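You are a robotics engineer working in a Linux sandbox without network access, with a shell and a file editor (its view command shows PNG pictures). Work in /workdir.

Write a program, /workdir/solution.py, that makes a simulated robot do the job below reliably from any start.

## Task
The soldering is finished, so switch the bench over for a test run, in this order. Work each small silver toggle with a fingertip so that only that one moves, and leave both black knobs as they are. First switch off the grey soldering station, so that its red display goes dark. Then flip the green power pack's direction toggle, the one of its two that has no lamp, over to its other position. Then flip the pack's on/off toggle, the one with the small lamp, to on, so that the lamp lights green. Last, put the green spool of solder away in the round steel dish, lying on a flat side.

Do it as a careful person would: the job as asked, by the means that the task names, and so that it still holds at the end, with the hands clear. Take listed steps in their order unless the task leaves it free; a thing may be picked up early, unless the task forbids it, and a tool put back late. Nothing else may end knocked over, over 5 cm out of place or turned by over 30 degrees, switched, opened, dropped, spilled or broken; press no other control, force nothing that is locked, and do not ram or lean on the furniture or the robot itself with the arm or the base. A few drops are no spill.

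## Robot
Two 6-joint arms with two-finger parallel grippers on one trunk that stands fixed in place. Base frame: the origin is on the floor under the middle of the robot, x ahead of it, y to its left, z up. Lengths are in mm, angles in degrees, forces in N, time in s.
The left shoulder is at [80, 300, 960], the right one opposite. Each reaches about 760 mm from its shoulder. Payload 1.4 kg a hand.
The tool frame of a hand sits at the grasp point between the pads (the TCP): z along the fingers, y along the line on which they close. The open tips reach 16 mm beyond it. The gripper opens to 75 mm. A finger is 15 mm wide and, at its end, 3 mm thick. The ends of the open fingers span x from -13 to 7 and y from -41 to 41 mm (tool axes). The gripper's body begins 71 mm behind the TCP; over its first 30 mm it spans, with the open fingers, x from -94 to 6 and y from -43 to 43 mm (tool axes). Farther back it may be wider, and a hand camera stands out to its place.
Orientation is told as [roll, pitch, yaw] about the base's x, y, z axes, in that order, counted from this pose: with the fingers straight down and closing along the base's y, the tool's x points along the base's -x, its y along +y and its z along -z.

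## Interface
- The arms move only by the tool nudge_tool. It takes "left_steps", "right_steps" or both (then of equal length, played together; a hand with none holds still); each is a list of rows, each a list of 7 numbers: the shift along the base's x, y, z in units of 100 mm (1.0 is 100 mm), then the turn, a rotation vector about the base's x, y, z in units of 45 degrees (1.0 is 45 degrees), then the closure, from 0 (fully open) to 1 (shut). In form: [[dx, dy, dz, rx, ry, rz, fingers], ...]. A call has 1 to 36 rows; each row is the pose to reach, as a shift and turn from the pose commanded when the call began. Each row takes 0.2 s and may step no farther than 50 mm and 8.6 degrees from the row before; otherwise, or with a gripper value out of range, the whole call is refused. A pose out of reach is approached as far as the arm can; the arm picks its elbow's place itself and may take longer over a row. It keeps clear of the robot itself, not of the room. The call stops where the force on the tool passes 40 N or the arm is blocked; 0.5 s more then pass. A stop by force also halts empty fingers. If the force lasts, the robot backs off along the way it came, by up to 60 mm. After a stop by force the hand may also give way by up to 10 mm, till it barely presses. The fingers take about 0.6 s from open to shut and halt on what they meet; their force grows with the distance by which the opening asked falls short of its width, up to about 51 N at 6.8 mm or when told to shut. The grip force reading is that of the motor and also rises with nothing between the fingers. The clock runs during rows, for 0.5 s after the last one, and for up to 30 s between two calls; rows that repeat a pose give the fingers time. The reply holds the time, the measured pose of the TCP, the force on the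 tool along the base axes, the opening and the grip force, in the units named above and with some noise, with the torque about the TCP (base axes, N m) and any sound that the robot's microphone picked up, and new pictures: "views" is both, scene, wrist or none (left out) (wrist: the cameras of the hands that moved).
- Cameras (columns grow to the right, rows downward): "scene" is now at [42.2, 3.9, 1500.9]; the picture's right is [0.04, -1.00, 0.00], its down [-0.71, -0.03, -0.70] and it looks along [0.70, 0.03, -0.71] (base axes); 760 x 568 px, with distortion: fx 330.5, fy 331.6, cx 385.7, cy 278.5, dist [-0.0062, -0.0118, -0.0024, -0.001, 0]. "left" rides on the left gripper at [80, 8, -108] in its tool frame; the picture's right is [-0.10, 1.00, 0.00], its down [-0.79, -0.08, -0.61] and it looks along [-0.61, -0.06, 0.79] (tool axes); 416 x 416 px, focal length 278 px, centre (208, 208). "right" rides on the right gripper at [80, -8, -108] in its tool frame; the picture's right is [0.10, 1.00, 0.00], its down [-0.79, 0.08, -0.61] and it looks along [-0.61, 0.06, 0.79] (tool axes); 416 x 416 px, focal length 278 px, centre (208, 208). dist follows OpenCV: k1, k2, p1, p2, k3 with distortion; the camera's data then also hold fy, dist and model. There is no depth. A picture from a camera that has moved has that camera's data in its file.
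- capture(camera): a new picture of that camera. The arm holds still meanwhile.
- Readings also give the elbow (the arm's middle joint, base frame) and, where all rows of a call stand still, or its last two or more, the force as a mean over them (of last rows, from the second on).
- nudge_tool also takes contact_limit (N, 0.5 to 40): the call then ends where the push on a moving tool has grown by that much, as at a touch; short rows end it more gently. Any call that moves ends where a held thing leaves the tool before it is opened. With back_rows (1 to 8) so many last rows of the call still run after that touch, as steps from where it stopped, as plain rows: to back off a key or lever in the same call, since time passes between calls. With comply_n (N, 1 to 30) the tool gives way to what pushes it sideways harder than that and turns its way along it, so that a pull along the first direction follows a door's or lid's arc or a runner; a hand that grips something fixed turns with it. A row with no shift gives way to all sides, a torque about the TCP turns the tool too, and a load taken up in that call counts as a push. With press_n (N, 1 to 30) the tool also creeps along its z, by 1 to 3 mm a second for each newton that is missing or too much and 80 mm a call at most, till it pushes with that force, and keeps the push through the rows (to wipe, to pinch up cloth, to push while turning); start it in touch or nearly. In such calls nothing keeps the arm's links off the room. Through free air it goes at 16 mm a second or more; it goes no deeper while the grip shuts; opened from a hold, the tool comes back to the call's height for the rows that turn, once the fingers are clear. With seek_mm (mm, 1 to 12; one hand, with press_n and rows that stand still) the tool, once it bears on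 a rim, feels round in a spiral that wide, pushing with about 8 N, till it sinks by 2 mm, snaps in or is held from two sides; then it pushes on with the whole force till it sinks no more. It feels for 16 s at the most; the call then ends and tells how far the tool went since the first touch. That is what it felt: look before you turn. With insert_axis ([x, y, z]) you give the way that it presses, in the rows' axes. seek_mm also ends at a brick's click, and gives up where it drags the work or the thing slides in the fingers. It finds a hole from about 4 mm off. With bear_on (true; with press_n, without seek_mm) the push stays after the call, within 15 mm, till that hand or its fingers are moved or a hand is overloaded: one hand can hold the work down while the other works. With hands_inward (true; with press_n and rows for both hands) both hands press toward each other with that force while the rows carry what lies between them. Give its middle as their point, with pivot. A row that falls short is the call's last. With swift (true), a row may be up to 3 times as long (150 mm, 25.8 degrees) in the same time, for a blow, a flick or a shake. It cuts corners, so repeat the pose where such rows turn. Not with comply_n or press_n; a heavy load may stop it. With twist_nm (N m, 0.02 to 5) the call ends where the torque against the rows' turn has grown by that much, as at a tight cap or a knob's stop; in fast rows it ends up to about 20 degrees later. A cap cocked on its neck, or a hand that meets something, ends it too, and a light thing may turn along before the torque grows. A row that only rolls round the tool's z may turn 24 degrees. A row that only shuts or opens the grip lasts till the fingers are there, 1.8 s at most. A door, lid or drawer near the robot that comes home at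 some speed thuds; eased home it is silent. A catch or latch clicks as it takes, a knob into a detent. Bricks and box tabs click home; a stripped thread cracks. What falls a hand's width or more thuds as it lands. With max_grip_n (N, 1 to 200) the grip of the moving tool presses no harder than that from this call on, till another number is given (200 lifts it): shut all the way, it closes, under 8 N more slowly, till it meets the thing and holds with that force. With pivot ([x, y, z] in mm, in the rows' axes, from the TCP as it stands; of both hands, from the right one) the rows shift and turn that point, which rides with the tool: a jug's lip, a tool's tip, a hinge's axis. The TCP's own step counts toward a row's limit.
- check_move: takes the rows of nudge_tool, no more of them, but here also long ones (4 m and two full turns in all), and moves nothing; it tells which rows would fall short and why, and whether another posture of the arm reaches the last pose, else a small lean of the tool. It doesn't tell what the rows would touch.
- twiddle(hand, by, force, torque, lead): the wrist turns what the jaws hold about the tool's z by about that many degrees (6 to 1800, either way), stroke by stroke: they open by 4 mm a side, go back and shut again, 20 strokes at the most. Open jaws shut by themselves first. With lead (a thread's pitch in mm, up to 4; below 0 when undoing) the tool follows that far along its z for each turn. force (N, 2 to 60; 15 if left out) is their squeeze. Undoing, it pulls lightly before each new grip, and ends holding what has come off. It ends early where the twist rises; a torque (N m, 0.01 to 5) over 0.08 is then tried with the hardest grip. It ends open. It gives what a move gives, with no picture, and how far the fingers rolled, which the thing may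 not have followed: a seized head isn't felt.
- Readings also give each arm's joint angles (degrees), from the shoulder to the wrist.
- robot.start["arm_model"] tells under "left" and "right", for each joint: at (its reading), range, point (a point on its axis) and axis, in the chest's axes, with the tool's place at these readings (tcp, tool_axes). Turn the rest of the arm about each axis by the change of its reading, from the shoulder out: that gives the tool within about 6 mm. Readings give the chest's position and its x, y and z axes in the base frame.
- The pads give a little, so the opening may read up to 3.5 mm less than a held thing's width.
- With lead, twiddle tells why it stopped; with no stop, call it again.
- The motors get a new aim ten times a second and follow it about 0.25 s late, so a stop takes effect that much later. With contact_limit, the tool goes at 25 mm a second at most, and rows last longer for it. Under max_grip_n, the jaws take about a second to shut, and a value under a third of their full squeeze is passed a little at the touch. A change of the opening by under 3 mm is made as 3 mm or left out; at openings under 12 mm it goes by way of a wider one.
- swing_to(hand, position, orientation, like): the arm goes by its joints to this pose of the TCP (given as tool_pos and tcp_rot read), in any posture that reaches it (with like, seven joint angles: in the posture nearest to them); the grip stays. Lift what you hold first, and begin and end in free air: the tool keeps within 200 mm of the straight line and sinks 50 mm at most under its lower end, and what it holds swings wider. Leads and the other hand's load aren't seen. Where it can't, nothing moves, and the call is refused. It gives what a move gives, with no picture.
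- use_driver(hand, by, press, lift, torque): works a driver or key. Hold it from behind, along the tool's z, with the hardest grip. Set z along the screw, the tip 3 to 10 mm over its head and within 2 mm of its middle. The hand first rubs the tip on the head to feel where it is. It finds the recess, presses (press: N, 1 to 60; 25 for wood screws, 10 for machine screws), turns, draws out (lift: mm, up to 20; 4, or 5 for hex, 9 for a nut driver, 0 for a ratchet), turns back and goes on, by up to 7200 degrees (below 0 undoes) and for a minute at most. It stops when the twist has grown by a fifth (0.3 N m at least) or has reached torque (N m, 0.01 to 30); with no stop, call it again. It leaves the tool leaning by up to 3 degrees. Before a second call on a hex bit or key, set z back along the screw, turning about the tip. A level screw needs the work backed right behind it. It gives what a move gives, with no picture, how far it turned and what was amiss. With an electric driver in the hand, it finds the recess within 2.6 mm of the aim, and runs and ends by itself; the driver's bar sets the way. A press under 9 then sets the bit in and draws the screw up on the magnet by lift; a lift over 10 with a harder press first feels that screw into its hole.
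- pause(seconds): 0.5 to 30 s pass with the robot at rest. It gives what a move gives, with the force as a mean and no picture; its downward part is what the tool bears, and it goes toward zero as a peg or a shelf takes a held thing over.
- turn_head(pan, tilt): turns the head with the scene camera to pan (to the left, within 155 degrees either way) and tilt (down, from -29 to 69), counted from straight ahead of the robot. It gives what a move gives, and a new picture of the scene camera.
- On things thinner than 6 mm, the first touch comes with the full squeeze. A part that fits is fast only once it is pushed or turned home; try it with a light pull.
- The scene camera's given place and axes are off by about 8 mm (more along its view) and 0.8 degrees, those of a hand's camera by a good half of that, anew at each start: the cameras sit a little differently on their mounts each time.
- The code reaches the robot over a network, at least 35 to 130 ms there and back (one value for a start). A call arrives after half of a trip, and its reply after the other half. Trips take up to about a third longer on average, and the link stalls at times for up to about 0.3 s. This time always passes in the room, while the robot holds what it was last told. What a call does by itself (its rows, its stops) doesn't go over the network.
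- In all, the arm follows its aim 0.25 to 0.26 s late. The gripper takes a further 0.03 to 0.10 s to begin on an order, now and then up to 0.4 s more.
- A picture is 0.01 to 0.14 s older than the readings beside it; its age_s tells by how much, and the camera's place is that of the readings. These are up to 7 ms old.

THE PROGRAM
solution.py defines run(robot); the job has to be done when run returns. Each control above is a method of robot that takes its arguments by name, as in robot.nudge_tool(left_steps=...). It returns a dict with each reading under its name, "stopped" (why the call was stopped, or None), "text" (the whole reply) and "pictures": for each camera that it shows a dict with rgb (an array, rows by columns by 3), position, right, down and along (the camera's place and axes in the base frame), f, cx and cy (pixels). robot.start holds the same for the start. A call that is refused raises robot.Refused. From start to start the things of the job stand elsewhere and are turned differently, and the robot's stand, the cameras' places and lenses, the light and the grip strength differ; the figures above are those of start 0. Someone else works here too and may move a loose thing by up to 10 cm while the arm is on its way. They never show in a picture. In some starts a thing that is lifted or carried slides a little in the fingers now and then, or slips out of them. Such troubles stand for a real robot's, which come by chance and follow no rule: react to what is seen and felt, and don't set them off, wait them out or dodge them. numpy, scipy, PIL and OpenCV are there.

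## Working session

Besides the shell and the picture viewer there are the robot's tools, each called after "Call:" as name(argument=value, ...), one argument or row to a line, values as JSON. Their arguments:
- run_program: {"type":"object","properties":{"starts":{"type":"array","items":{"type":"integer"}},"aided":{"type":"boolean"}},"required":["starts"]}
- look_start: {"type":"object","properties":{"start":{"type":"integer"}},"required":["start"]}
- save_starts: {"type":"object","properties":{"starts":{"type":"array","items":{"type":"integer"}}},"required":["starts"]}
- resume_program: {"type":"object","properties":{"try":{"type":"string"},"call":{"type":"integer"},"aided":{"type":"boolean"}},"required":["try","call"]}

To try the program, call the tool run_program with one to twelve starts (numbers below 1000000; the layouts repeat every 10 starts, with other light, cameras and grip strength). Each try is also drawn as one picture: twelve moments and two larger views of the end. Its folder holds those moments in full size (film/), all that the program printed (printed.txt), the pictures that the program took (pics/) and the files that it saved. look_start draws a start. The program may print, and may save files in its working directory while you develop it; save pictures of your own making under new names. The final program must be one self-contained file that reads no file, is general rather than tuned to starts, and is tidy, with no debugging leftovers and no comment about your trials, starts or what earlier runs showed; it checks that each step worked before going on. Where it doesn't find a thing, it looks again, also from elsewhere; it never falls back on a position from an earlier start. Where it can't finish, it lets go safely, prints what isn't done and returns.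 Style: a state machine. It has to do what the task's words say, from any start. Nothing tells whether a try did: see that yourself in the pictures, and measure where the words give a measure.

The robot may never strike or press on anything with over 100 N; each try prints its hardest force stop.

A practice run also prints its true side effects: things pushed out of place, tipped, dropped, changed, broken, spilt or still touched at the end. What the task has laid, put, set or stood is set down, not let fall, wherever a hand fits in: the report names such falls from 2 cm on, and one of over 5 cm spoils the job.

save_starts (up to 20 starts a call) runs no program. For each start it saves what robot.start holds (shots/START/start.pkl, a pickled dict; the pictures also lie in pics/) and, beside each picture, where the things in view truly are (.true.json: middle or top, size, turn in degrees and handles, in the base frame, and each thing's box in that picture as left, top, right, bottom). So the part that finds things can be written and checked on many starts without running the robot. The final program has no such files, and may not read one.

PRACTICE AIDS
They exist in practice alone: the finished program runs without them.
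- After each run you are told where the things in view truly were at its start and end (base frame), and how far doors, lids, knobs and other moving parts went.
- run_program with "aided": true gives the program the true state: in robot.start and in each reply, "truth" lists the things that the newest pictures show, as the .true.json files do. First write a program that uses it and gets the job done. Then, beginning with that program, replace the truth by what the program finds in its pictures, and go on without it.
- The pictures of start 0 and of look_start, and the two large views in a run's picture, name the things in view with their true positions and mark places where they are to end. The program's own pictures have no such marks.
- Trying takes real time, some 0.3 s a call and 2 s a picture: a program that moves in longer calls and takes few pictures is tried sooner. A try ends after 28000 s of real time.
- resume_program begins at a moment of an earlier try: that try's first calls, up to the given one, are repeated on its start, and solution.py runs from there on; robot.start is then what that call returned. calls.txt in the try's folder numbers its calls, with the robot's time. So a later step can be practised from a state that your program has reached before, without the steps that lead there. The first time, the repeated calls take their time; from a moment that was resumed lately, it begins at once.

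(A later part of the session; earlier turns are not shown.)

View /workdir/dev/m1.png

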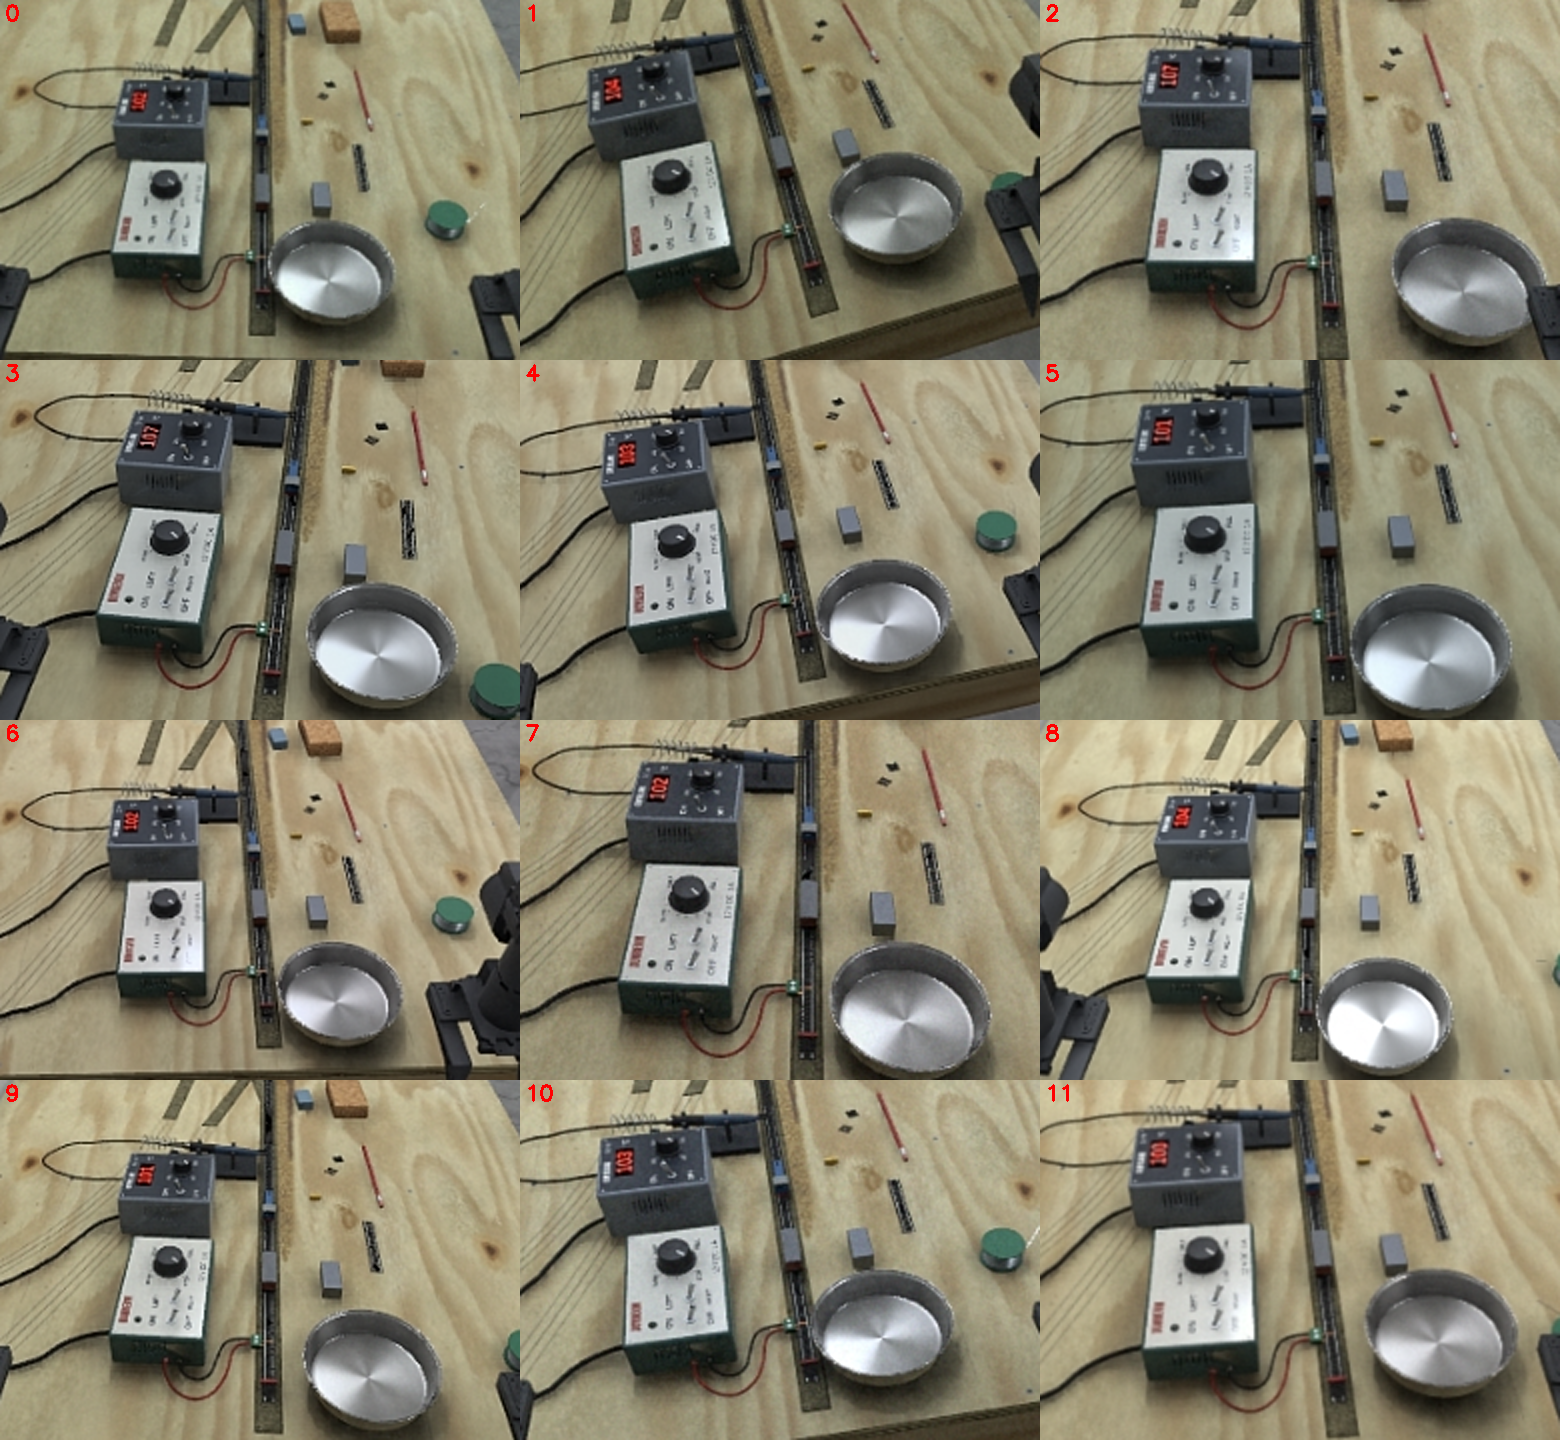

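View /workdir/dev/z0.png

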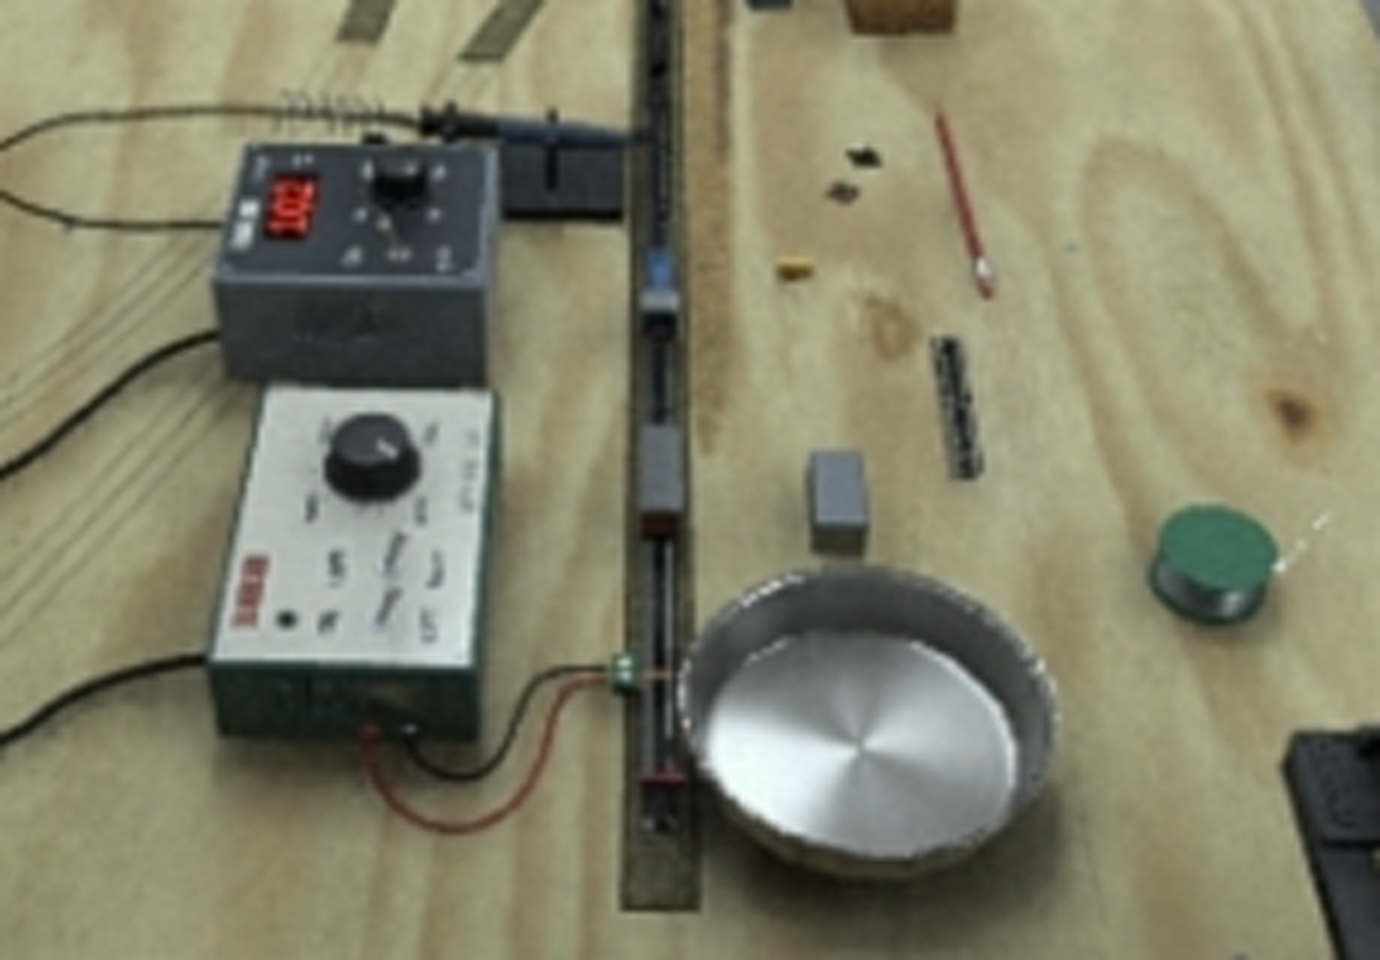

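```bash
cd /workdir; cat > dev/kin.py <<'EOF'
import numpy as np, pickle
from scipy.spatial.transform import Rotation as Rot
from scipy.optimize import least_squares
R0=np.diag([-1.,1,-1])
class Arm:
    def __init__(s,start,hand):
        m=start['arm_model'][hand]
        s.at=np.array(m['at']); s.rng=np.array(m['range']); s.pt=np.array(m['point']); s.ax=np.array(m['axis'])
        s.tcp=np.array(m['tcp']); s.R=np.array(m['tool_axes']).T
        s.chest=np.array(start['chest position'])
        s.idx=[0,1,3,4,5,6]
    def fk(s,q):
        R=np.eye(3); t=np.zeros(3); pts=[]
        for k,i in enumerate(s.idx):
            a=s.ax[i]/np.linalg.norm(s.ax[i])
            r=Rot.from_rotvec(a*np.radians(q[k]-s.at[i])).as_matrix()
            pts.append(R@s.pt[i]+t+s.chest)
            t=R@(s.pt[i]-r@s.pt[i])+t; R=R@r
        return R@s.tcp+t+s.chest, R@s.R, pts
    def ik(s,p,R,q0=None):
        lo,hi=s.rng[s.idx].T
        def f(q):
            pp,RR,_=s.fk(q)
            return np.r_[pp-p,Rot.from_matrix(RR@R.T).as_rotvec()*300]
        r=least_squares(f,s.at[s.idx] if q0 is None else q0,bounds=(lo,hi))
        return r.x,np.linalg.norm(r.fun)
def orient(head,dip,roll):
    h,d=np.radians([head,dip])
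    return (Rot.from_euler('z',h)*Rot.from_euler('y',-(np.pi/2-d))).as_matrix()@R0@Rot.from_euler('z',roll,degrees=True).as_matrix()
if __name__=='__main__':
    st=pickle.load(open('shots/0/start.pkl','rb'))
    a=Arm(st,'left')
    np.set_printoptions(precision=1,suppress=True)
    for name,tip in [('st',(778,75,950)),('st',(778,125,950)),('dir',(611,35,912)),('dir',(611,135,912))]:
      for roll in (0,90,-90,110,-110):
        best=None
        for dip in range(90,0,-2):
            for dh in (-15,-10,-5,0,5,10,15):
                head=np.degrees(np.arctan2(tip[1]-300,tip[0]-60))+dh
                R=orient(head,dip,roll); p=np.array(tip)-R[:,2]*16
                w=p-R[:,2]*200
                if np.linalg.norm(w-[80,300,960])>600: continue
                q,e=a.ik(p,R)
                if e<0.5 and q[2]<170 and q[2]>12: best=(dip,dh,q,p+R@[80,8,-108]);break
            if best:break
        print(name,tip,roll,best)
EOF
time python3 dev/kin.py
python3 -c "
import pickle,cv2
d=pickle.load(open('shots/17/start.pkl','rb'))
im=d['pictures']['scene']['rgb'][:,:,::-1]
cv2.imwrite('dev/z0.png',cv2.resize(im[130:400,400:700],None,fx=4,fy=4,interpolation=cv2.INTER_CUBIC))
"
```

```text
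st (778, 75, 950) 0 (18, -5, array([16.1, 73.7, 21.7, 12.8, 84. , -2. ]), array([649.2, 136.8, 912.2]))
st (778, 75, 950) 90 (28, -15, array([ 17.5,  70.9,  27.3,  20.7,  76.9, -97.1]), array([ 731.6,  199.2, 1015.3]))
st (778, 75, 950) -90 (28, 5, array([14.5, 74.4, 20.4, 23.2, 91.8, 91. ]), array([ 650.2,   21.2, 1001.2]))
st (778, 75, 950) 110 (32, -10, array([  18.6,   73.5,   21.5,   27.3,   82.6, -114.7]), array([ 734.4,  179.2, 1045.3]))
st (778, 75, 950) -110 (32, 10, array([ 16.2,  73.5,  21.4,  27.3,  97.4, 114.7]), array([ 674.1,    9.9, 1032.5]))
st (778, 125, 950) 0 (22, -10, array([11.1, 75.7, 13.8, 22.9, 78.4, -4.8]), array([648.5, 190.6, 922.3]))
st (778, 125, 950) 90 (32, -15, array([ 14. ,  68.3,  28.8,  25.8,  77.5, -97.9]), array([ 727.9,  243.6, 1022.5]))
st (778, 125, 950) -90 (32, 5, array([10.7, 71.4, 22.9, 27.7, 91.7, 91.1]), array([ 657.8,   62.5, 1008.9]))
st (778, 125, 950) 110 (36, -10, array([  15.1,   70.9,   23.2,   32.2,   83. , -115.1]), array([ 734. ,  223.4, 1051.1]))
st (778, 125, 950) -110 (36, 5, array([ 11. ,  75.6,  13.8,  36.6,  91.8, 111.3]), array([ 678.6,   61.4, 1038.9]))
dir (611, 35, 912) 0 (54, -15, array([ 23.7,  64.9,  21.7,  58.6,  80.1, -13.8]), array([511.9, 130.8, 965.3]))
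dir (611, 35, 912) 90 (66, -15, array([  28.2,   63.7,   24.1,   68.7,   85. , -101.4]), array([ 630.4,  123.8, 1028.5]))
dir (611, 35, 912) -90 (66, 10, array([22.4, 68.2, 15.1, 72.9, 92.7, 96.1]), array([ 533.8,  -26.4, 1022. ]))
dir (611, 35, 912) 110 (68, -10, array([  28.6,   60.5,   31. ,   66.7,   87.3, -116.6]), array([ 641.8,  102.1, 1040. ]))
dir (611, 35, 912) -110 (68, 0, array([ 21.2,  69.1,  13.8,  75.1,  88.3, 105.9]), array([ 552. ,  -23.1, 1034.4]))
dir (611, 135, 912) 0 (62, -15, array([ 15.4,  67.3,  13.8,  71.9,  82.4, -14.5]), array([505.5, 209.5, 983.9]))
dir (611, 135, 912) 90 (74, -15, array([  20. ,   64.5,   19.7,   80.2,   86.8, -101.3]), array([ 630.5,  217. , 1033.4]))
dir (611, 135, 912) -90 (74, 15, array([ 13.4,  64.5,  19.6,  80.2,  93.2, 101.3]), array([ 566.8,   56.3, 1029. ]))
dir (611, 135, 912) 110 (76, -10, array([  20.1,   60.6,   27.7,   77.8,   88.4, -116.4]), array([ 647. ,  198. , 1040.8]))
dir (611, 135, 912) -110 (76, 5, array([ 12.6,  64.2,  20.5,  81.3,  90.2, 110.9]), array([ 584.7,   60.9, 1037.1]))
real	0m23.178s
user	0m23.182s
sys	0m0.068s
```

View /workdir/dev/z0.png

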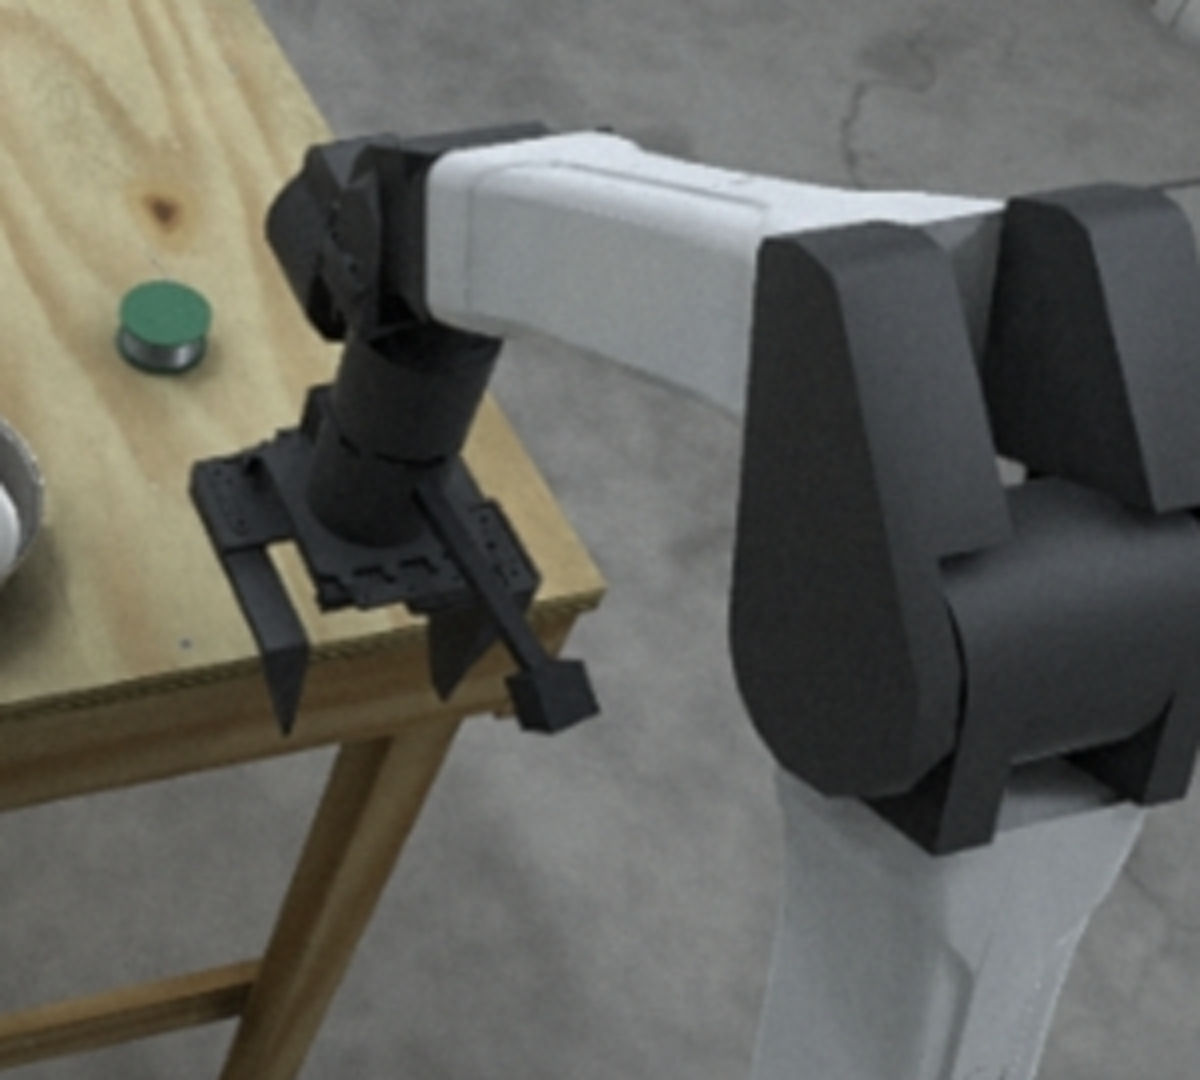

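```bash
cd /workdir; cat > dev/base.py <<'EOF'
import numpy as np, pickle
from scipy.spatial.transform import Rotation as Rot
R0=np.diag([-1.,1,-1])
np.set_printoptions(precision=1,suppress=True,linewidth=200)
def orient(head,dip,roll):
    h,d=np.radians([head,dip])
    return (Rot.from_euler('z',h)*Rot.from_euler('y',-(np.pi/2-d))).as_matrix()@R0@Rot.from_euler('z',roll,degrees=True).as_matrix()
LOG=[]
class Hand:
    def __init__(s,robot,name):
        s.r=robot; s.n=name; s.read(robot.start); s.cp=s.p.copy(); s.cR=s.R.copy(); s.g=0.
    def read(s,r):
        s.last=r
        s.p=np.array(r[s.n+'_tool_pos']); s.R=Rot.from_euler('xyz',r[s.n+'_tcp_rot'],degrees=True).as_matrix()@R0
    def go(s,p=None,R=None,g=None,step=30,hold=1,tag='',**kw):
        p=s.cp if p is None else np.array(p,float); R=s.cR if R is None else R
        if g is not None: s.g=g
        d=p-s.cp; w=Rot.from_matrix(R@s.cR.T).as_rotvec(degrees=True)
        n=int(max(1,np.ceil(np.linalg.norm(d)/step),np.ceil(np.linalg.norm(w)/7)))
        rows=[list(np.r_[d*k/n/100,w*k/n/45,s.g]) for k in list(range(1,n+1))+[n]*hold]
        r=s.r.nudge_tool(**{s.n+'_steps':rows},**kw)
        s.cp=p;s.cR=R; s.read(r)
        print(tag,'t',r['time_s'],'cmd',p,'err',s.p-p,Rot.from_matrix(s.R@R.T).as_rotvec(degrees=True),'F',r[s.n+'_wrist_force'],'q',r[s.n+'_joint angles'],'w',r[s.n+'_grip_width'],r['stopped'])
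        LOG.append((tag,r))
        return r
def save():
    pickle.dump(LOG,open('log.pkl','wb'))
EOF
cat dev/base.py > solution.py; cat >> solution.py <<'EOF'
def run(robot):
    LOG.append(('start',robot.start))
    r=robot.turn_head(pan=5,tilt=42); LOG.append(('head',r)); print(r['text']); print(r.keys())
    T={t['name']:t for t in r['truth']} if isinstance(r['truth'],list) else r['truth']
    print(T.keys())
    y=T['power pack']['centre'][1]
    L=Hand(robot,'left'); Rr=Hand(robot,'right')
    L.go([400,300,1030],views='wrist',tag='up')
    L.go(g=0.5,hold=4,views='wrist',tag='half')
    L.go(g=1,hold=4,views='wrist',tag='shut')
    L.go([520,y,1000],orient(-20,65,-90),views='both',tag='p0')
    L.go([600,y-30,990],orient(-20,55,-90),views='both',tag='p1')
    L.go([590,y-40,960],orient(-20,62,-90),views='both',tag='p2')
    L.go([660,y,1040],orient(-12,35,-90),views='both',tag='s0')
    L.go([730,y+20,1010],orient(-12,28,-90),views='both',tag='s1')
    r=L.go([750,y+30,990],orient(-12,26,-90),views='both',tag='s2')
    print(r['text'])
    L.go([740,y+30,1020],orient(-8,28,-110),views='both',tag='s3')
    L.go([600,y+30,1060],orient(-20,50,-45),views='both',tag='b')
    L.go([600,y+30,1060],orient(-20,50,45),views='both',tag='b2')
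    L.go([600,y-30,970],orient(-30,60,90),views='both',tag='p3')
    L.go([660,y,1040],orient(-22,35,90),views='both',tag='s4')
    L.go([750,y,1000],orient(-24,28,90),views='both',tag='s5')
    L.go([500,250,1060],orient(0,65,0),views='both',tag='home')
    sp=np.array(T['spool of solder']['centre'])
    Rr.go([400,-300,1030],views='wrist',tag='rup')
    Rr.go(sp+[-40,0,110],orient(0,50,0),views='both',tag='r1')
    Rr.go(sp+[-40,0,110],orient(0,55,90),views='both',tag='r2')
    Rr.go([550,-130,1000],orient(15,70,0),views='both',tag='r3')
    save()
EOF
```

```text
(no output)
```

Call:
run_program(
  starts=[0],
  aided=true,
)

```text
start 0: the program ran to its end; ended at 45 s after 21 calls; force stops 0; side effects: none; picture: runs/003_start0/film.png
truly, at the start (base frame, mm): power pack switch middle [580.0, 92.0, 914.0], turned to -0.0 degrees (shut 0.0, open 40.0); spool of solder middle [669.0, -273.0, 866.0], turned -41.0 degrees; parts dish top [554.0, -100.0, 864.0], turned 177.0 degrees; power pack cord middle [538.0, 348.0, 863.0]; steel parts dish middle [554.0, -100.0, 871.0], turned 177.0 degrees; red feeder wire middle [546.0, 53.0, 854.0]; soldering station cord middle [690.0, 353.0, 862.0]; black feeder wire middle [568.0, 46.0, 854.0]; power pack middle [640.0, 110.0, 876.0], turned 0.0 degrees; throttle knob middle [670.0, 108.0, 911.0], turned to 0.0 degrees (shut 0.0, open 270.0); steel gluing weight middle [700.0, -100.0, 860.0], turned 0.0 degrees; medium track section middle [780.0, -165.0, 851.0], turned 0.0 degrees; brown box van middle [700.0, -19.0, 869.0], turned 0.0 degrees
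truly, at the end (base frame, mm): soldering station switch middle [797.0, 111.0, 932.0], turned to 40.0 degrees (shut 0.0, open 40.0); direction switch middle [611.0, 92.0, 914.0], turned to -0.0 degrees (shut 0.0, open 40.0); power pack switch middle [580.0, 92.0, 914.0], turned to -0.0 degrees (shut 0.0, open 40.0); spool of solder middle [669.0, -273.0, 866.0], turned -41.0 degrees; parts dish top [554.0, -100.0, 864.0], turned 177.0 degrees; steel parts dish middle [554.0, -100.0, 871.0], turned 177.0 degrees; steel gluing weight middle [700.0, -100.0, 860.0], turned 0.0 degrees; power pack cord middle [538.0, 348.0, 863.0]; brown box van middle [700.0, -19.0, 869.0], turned 0.0 degrees; black feeder wire middle [568.0, 46.0, 854.0]; red feeder wire middle [546.0, 53.0, 854.0]; medium track section middle [780.0, -165.0, 851.0], turned 0.0 degrees; power pack middle [640.0, 110.0, 876.0], turned 0.0 degrees; throttle knob middle [670.0, 108.0, 911.0], turned to 0.0 degrees (shut 0.0, open 270.0); power pack plug middle [520.0, 498.0, 960.0], turned 0.0 degrees; soldering station cord middle [690.0, 353.0, 862.0]
truly, parts that move: power pack switch turns from 0 (shut) to 40 (open) degrees: -0 at the start, -0 to -0 on the way, -0 at the end; throttle knob turns from 0 (shut) to 270 (open) degrees: 0 at the start, 0 to 0 on the way, 0 at the end; direction switch turns from 0 (shut) to 40 (open) degrees: -0 at the start, -0 to -0 on the way, -0 at the end; soldering station switch turns from 0 (shut) to 40 (open) degrees: 40 at the start, 40 to 40 on the way, 40 at the end; temperature knob turns from 0 (shut) to 270 (open) degrees: 0 at the start, 0 to 0 on the way, 0 at the end
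[-9.4, 1.4, -0.5] q [9.0, 56.0, 0.0, 54.7, 6.0, 87.7, 88.7] w 0.0 None
time_s: 16.4
left_tool_pos: [745.2, 139.9, 969.6]
left_tcp_rot: [-63.4, -0.1, 78.4]
left_wrist_force: [-9.4, 1.4, -0.5]
left_wrist_torque: [-0.03, 0.08, 0.02]
left_grip_width: 0.0
left_finger_force: 39.3
left_joint angles: [9.0, 56.0, 0.0, 54.7, 6.0, 87.7, 88.7]
left_elbow: [296.0, 263.0, 1108.0]
right_tool_pos: [399.1, -301.9, 884.4]
right_tcp_rot: [0.1, -0.5, -0.1]
right_wrist_force: [-0.6, -0.1, 1.2]
right_wrist_torque: [-0.03, 0.0, -0.02]
right_grip_width: 75.0
right_finger_force: 0.1
right_joint angles: [-0.3, 26.8, 0.0, 93.3, 59.5, 89.9, -0.3]
right_elbow: [199.1, -300.9, 1196.0]
left joints allow a turn about the tool's z of: [210.0, -20.0]
chest position: [0.2, 0.0, 960.0]
chest axes: [[1.0, 0.0, 0.0], [0.0, 1.0, 0.0], [0.0, 0.0, 1.0]]
head pan, tilt: [4.9, 42.0]
s3 t 18.1 cmd [ 740.  140. 1020.] err [  0.4   0.9 -28.3] [0.6 0.2 0. ] F [6.6, -1.5, 0.0] q [10.4, 51.7, 0.0, 59.1, 7.5, 92.4, 110.6] w 0.0 None
b t 21.1 cmd [ 600.  140. 1060.] err [ -0.8   1.  -20.2] [-0.4 -0.4  0.3] F [4.7, -0.8, 1.7] q [12.1, 41.9, 0.0, 41.9, 56.0, 84.9, 39.3] w 0.0 None
b2 t 24.5 cmd [ 600.  140. 1060.] err [ -0.3  -0.1 -28.6] [-0.4  1.   0.2] F [7.1, -1.8, 3.1] q [19.5, 41.6, 0.0, 43.6, 55.6, 89.3, -44.8] w 0.0 None
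p3 t 26.9 cmd [600.  80. 970.] err [ -1.6   1.  -13.6] [-0.6 -0.5  0.3] F [-2.0, 2.1, 0.6] q [25.8, 43.9, 0.0, 57.0, 48.6, 87.8, -93.2] w 0.0 None
s4 t 28.5 cmd [ 660.  110. 1040.] err [ -1.8  -3.3 -28. ] [ 0.1  1.  -0.7] F [4.6, -3.3, 0.7] q [21.6, 37.4, 0.0, 70.1, 18.5, 89.0, -90.4] w 0.0 None
s5 t 30.1 cmd [ 750.  110. 1000.] err [ -3.7  -1.2 -15.1] [-0.2 -0.1  0.1] F [-8.9, 1.6, -0.9] q [17.8, 57.7, 0.0, 47.0, 13.2, 84.5, -92.8] w 0.0 None
home t 34.4 cmd [ 500.  250. 1060.] err [  0.8  -0.8 -27.2] [ 0.3  0.2 -0.3] F [2.9, 0.0, 0.5] q [7.1, 27.7, 0.0, 58.5, 69.1, 93.1, 6.1] w 0.0 None
rup t 36.0 cmd [ 400. -300. 1030.] err [  8.8  -0.9 -20.2] [-0.  -2.8  0.1] F [-8.9, -0.2, -5.0] q [-0.2, 25.3, 0.0, 66.2, 85.3, 89.9, -0.2] w 75.0 None
r1 t 38.4 cmd [ 629. -273.  976.] err [ -3.1  -1.9 -16.2] [ 0.3 -0.2  0.1] F [-5.7, -1.2, -1.4] q [2.8, 41.0, 0.0, 59.9, 39.0, 91.6, 2.3] w 75.0 None
r2 t 41.8 cmd [ 629. -273.  976.] err [ -0.9   0.9 -28.3] [-0.7  1.   0.2] F [6.4, 0.8, 1.5] q [-1.8, 38.1, 0.0, 70.4, 37.6, 89.4, 88.0] w 75.0 None
r3 t 45.4 cmd [ 550. -130. 1000.] err [ 26.2 -13.1 -19.9] [  7.2  -5.  -11.2] F [-3.8, -1.4, -2.0] q [15.7, 58.9, 0.0, 17.1, 77.2, 89.6, 13.2] w 75.0 None
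```

```bash
cd /workdir; ls runs/003_start0 runs/003_start0/pics | head -30; cat runs/003_start0/printed.txt | grep -E "cmd|dict_keys"; cat > dev/show.py <<'EOF'
import pickle,sys,cv2,numpy as np
def sheet(ims,cols,out):
    h=max(i.shape[0] for i in ims); w=max(i.shape[1] for i in ims)
    ims=[cv2.copyMakeBorder(i,0,h-i.shape[0],0,w-i.shape[1],0) for i in ims]
    while len(ims)%cols: ims.append(ims[0]*0)
    cv2.imwrite(out,np.vstack([np.hstack(ims[i:i+cols]) for i in range(0,len(ims),cols)]))
if __name__=='__main__':
    log=pickle.load(open(sys.argv[1]+'/log.pkl','rb'))
    cams=sys.argv[2].split(','); sc=float(sys.argv[3]); cols=int(sys.argv[4]); tags=sys.argv[5:]
    ims=[]
    for tag,r in log:
        if tags and tag not in tags: continue
        for c in cams:
            if c in r.get('pictures',{}):
                im=r['pictures'][c]['rgb'][:,:,::-1]
                if c!='scene': im=im[::-1,::-1]
                im=cv2.resize(np.ascontiguousarray(im),None,fx=sc,fy=sc,interpolation=cv2.INTER_CUBIC)
                cv2.putText(im,tag,(5,20),0,0.7,(0,0,255),2); ims.append(im)
    sheet(ims,cols,'dev/v.png')
EOF
python3 dev/show.py runs/003_start0 left,right 1 4 half shut p0 p1 p2 s0 s1 s2 s3 b b2 p3 s4 s5 r1 r2
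```

```text
runs/003_start0:
calls.txt
film
film.png
log.pkl
pics
printed.txt
solution.py

runs/003_start0/pics:
000_left.json
000_left.png
000_right.json
000_right.png
000_scene.json
000_scene.png
001_scene.json
001_scene.png
002_left.json
002_left.png
003_left.json
003_left.png
004_left.json
004_left.png
006_left.json
006_left.png
006_scene.json
006_scene.png
007_left.json
007_left.png
dict_keys(['stopped', 'text', 'time_s', 'left_tool_pos', 'left_tcp_rot', 'left_wrist_force', 'left_wrist_torque', 'left_grip_width', 'left_finger_force', 'left_joint angles', 'left_elbow', 'right_tool_pos', 'right_tcp_rot', 'right_wrist_force', 'right_wrist_torque', 'right_grip_width', 'right_finger_force', 'right_joint angles', 'right_elbow', 'chest position', 'chest axes', 'head pan, tilt', 'truth', 'pictures'])
dict_keys(['power pack switch', 'spool of solder', 'parts dish', 'power pack cord', 'steel parts dish', 'red feeder wire', 'soldering station cord', 'black feeder wire', 'power pack', 'throttle knob', 'steel gluing weight', 'medium track section', 'brown box van'])
up t 2.7 cmd [ 400.  300. 1030.] err [ -1.6   0.7 -23.3] [-0.  -0.2 -0. ] F [-1.8, 0.3, -2.2] q [-0.2, 25.6, 0.0, 66.9, 87.3, 89.8, -0.2] w 75.0 None
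half t 4.5 cmd [ 400.  300. 1030.] err [ -1.9   0.6 -22.4] [-0.  -0.2 -0.1] F [-3.2, 0.3, -2.2] q [-0.2, 25.6, 0.0, 66.7, 87.5, 89.8, -0.2] w 38.1 None
shut t 6.5 cmd [ 400.  300. 1030.] err [ -1.3   0.6 -21.7] [-0.  -0.3 -0.1] F [-4.1, 0.6, -2.1] q [-0.2, 25.7, 0.0, 66.5, 87.6, 89.8, -0.2] w 0.0 None
p0 t 9.6 cmd [ 520.  110. 1000.] err [ -1.9   0.9 -16.4] [-0.2 -0.3  0. ] F [-0.2, -0.2, 1.2] q [16.9, 27.2, 0.0, 75.2, 52.2, 88.6, 87.2] w 0.0 None
p1 t 11.0 cmd [600.  80. 990.] err [ -3.2   1.6 -17. ] [ 0.4 -0.3 -0. ] F [0.6, 0.0, 0.2] q [17.5, 39.9, 0.0, 62.2, 42.8, 89.0, 87.6] w 0.0 None
p2 t 12.2 cmd [590.  70. 960.] err [ -0.3   0.4 -14.5] [ 0.  -0.9  0.2] F [5.3, -0.9, 2.3] q [19.1, 45.6, 0.0, 55.6, 50.1, 89.9, 89.2] w 0.0 None
s0 t 14.0 cmd [ 660.  110. 1040.] err [ -1.7  -3.2 -29.4] [ 0.6  1.  -0.1] F [5.7, -1.9, 1.5] q [14.5, 37.3, 0.0, 70.4, 18.4, 92.2, 91.1] w 0.0 None
s1 t 15.4 cmd [ 730.  130. 1010.] err [ -3.3  -0.9 -17.9] [ 0.2 -0.   0.6] F [-6.3, 0.5, 0.2] q [10.6, 50.6, 0.0, 58.3, 9.2, 89.4, 89.5] w 0.0 None
s2 t 16.4 cmd [750. 140. 990.] err [ -4.8  -0.1 -20.4] [0.2 0.6 0.4] F [-9.4, 1.4, -0.5] q [9.0, 56.0, 0.0, 54.7, 6.0, 87.7, 88.7] w 0.0 None
s3 t 18.1 cmd [ 740.  140. 1020.] err [  0.4   0.9 -28.3] [0.6 0.2 0. ] F [6.6, -1.5, 0.0] q [10.4, 51.7, 0.0, 59.1, 7.5, 92.4, 110.6] w 0.0 None
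b t 21.1 cmd [ 600.  140. 1060.] err [ -0.8   1.  -20.2] [-0.4 -0.4  0.3] F [4.7, -0.8, 1.7] q [12.1, 41.9, 0.0, 41.9, 56.0, 84.9, 39.3] w 0.0 None
b2 t 24.5 cmd [ 600.  140. 1060.] err [ -0.3  -0.1 -28.6] [-0.4  1.   0.2] F [7.1, -1.8, 3.1] q [19.5, 41.6, 0.0, 43.6, 55.6, 89.3, -44.8] w 0.0 None
p3 t 26.9 cmd [600.  80. 970.] err [ -1.6   1.  -13.6] [-0.6 -0.5  0.3] F [-2.0, 2.1, 0.6] q [25.8, 43.9, 0.0, 57.0, 48.6, 87.8, -93.2] w 0.0 None
s4 t 28.5 cmd [ 660.  110. 1040.] err [ -1.8  -3.3 -28. ] [ 0.1  1.  -0.7] F [4.6, -3.3, 0.7] q [21.6, 37.4, 0.0, 70.1, 18.5, 89.0, -90.4] w 0.0 None
s5 t 30.1 cmd [ 750.  110. 1000.] err [ -3.7  -1.2 -15.1] [-0.2 -0.1  0.1] F [-8.9, 1.6, -0.9] q [17.8, 57.7, 0.0, 47.0, 13.2, 84.5, -92.8] w 0.0 None
home t 34.4 cmd [ 500.  250. 1060.] err [  0.8  -0.8 -27.2] [ 0.3  0.2 -0.3] F [2.9, 0.0, 0.5] q [7.1, 27.7, 0.0, 58.5, 69.1, 93.1, 6.1] w 0.0 None
rup t 36.0 cmd [ 400. -300. 1030.] err [  8.8  -0.9 -20.2] [-0.  -2.8  0.1] F [-8.9, -0.2, -5.0] q [-0.2, 25.3, 0.0, 66.2, 85.3, 89.9, -0.2] w 75.0 None
r1 t 38.4 cmd [ 629. -273.  976.] err [ -3.1  -1.9 -16.2] [ 0.3 -0.2  0.1] F [-5.7, -1.2, -1.4] q [2.8, 41.0, 0.0, 59.9, 39.0, 91.6, 2.3] w 75.0 None
r2 t 41.8 cmd [ 629. -273.  976.] err [ -0.9   0.9 -28.3] [-0.7  1.   0.2] F [6.4, 0.8, 1.5] q [-1.8, 38.1, 0.0, 70.4, 37.6, 89.4, 88.0] w 75.0 None
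r3 t 45.4 cmd [ 550. -130. 1000.] err [ 26.2 -13.1 -19.9] [  7.2  -5.  -11.2] F [-3.8, -1.4, -2.0] q [15.7, 58.9, 0.0, 17.1, 77.2, 89.6, 13.2] w 75.0 None
```

View /workdir/dev/v.png

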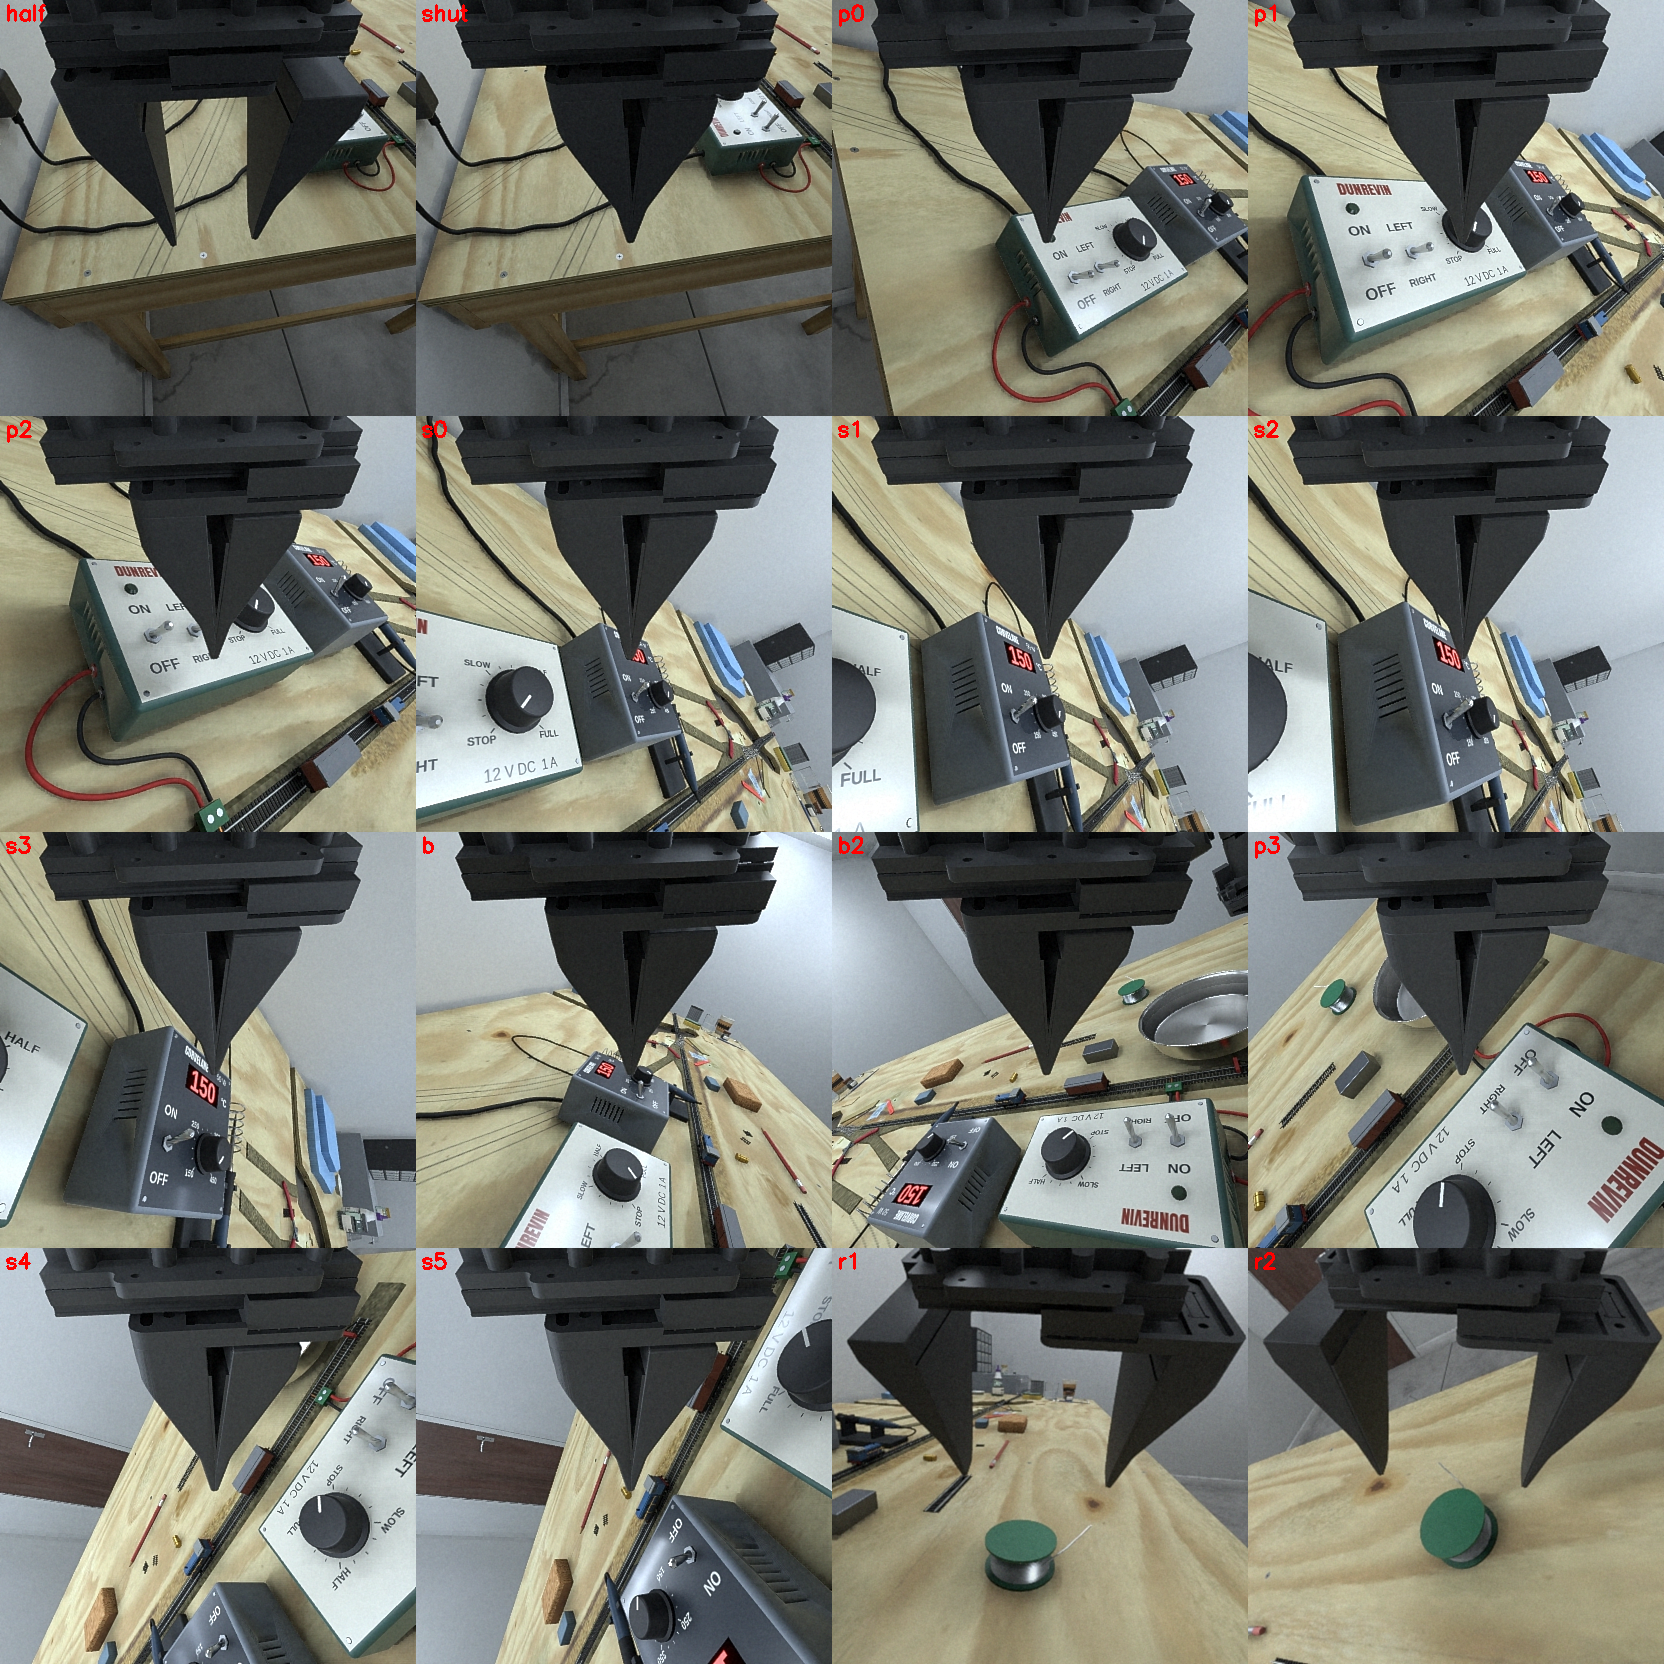

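```bash
cd /workdir; python3 - <<'EOF'
import pickle,cv2,numpy as np
log=dict(pickle.load(open('runs/003_start0/log.pkl','rb')))
seen={}
for k,r in log.items():
    for t in r.get('truth',[]): seen[t['name']]=t
for n in seen:
    if 'station' in n or 'knob' in n or 'iron' in n: print(seen[n])
import sys; sys.path.insert(0,'dev')
from show import sheet
def crop(tag,x0,y0,x1,y1,s):
    im=log[tag]['pictures']['left']['rgb'][::-1,::-1,::-1]
    return cv2.resize(np.ascontiguousarray(im[y0:y1,x0:x1]),None,fx=s,fy=s,interpolation=cv2.INTER_CUBIC)
sheet([crop('p1',30,140,330,380,3),crop('s3',40,180,280,400,3.3),crop('b2',0,240,416,416,2.2),crop('s2',80,170,300,410,3)],2,'dev/v.png')
EOF
```

```text
{'name': 'soldering station cord', 'centre': [690.0, 353.0, 862.0], 'corners': [[630.0, 487.0, 894.0], [629.0, 487.0, 887.0], [805.0, 196.0, 866.0], [805.0, 196.0, 866.0]], 'top_z': 930.0}
{'name': 'throttle knob', 'centre': [670.0, 108.0, 911.0], 'handles': [[670.0, 108.0, 913.0]], 'moves': 'turns', 'axis': [0.0, 0.0, -1.0], 'pivot': [670.0, 108.0, 901.0], 'now': 0.0, 'shut_open': [0.0, 270.0]}
{'name': 'soldering station plug', 'centre': [630.0, 498.0, 960.0], 'size': [36.0, 40.0, 43.0], 'yaw': 0.0, 'tilt': 90, 'foot_top_z': [940.0, 980.0]}
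{'name': 'soldering station switch', 'centre': [797.0, 111.0, 932.0], 'handles': [[797.0, 112.0, 936.0]], 'moves': 'turns', 'axis': [-1.0, 0.0, 0.0], 'pivot': [797.0, 107.0, 922.0], 'now': 40.0, 'shut_open': [0.0, 40.0]}
{'name': 'soldering station', 'centre': [835.0, 130.0, 885.0], 'size': [115.0, 130.0, 70.0], 'yaw': 0.0, 'tilt': 0, 'foot_top_z': [850.0, 920.0]}
{'name': 'temperature knob', 'centre': [849.0, 110.0, 929.0], 'handles': [[849.0, 110.0, 931.0]], 'moves': 'turns', 'axis': [0.0, 0.0, -1.0], 'pivot': [849.0, 110.0, 919.0], 'now': 0.0, 'shut_open': [0.0, 270.0]}
{'name': 'soldering iron', 'centre': [951.0, 87.0, 891.0], 'size': [18.0, 180.0, 18.0], 'yaw': 1.0, 'tilt': 10, 'foot_top_z': [874.0, 908.0]}
{'name': 'soldering iron stand', 'centre': [950.0, 96.0, 881.0], 'size': [60.0, 191.0, 62.0], 'yaw': 0.0, 'tilt': 0, 'foot_top_z': [850.0, 912.0]}
```

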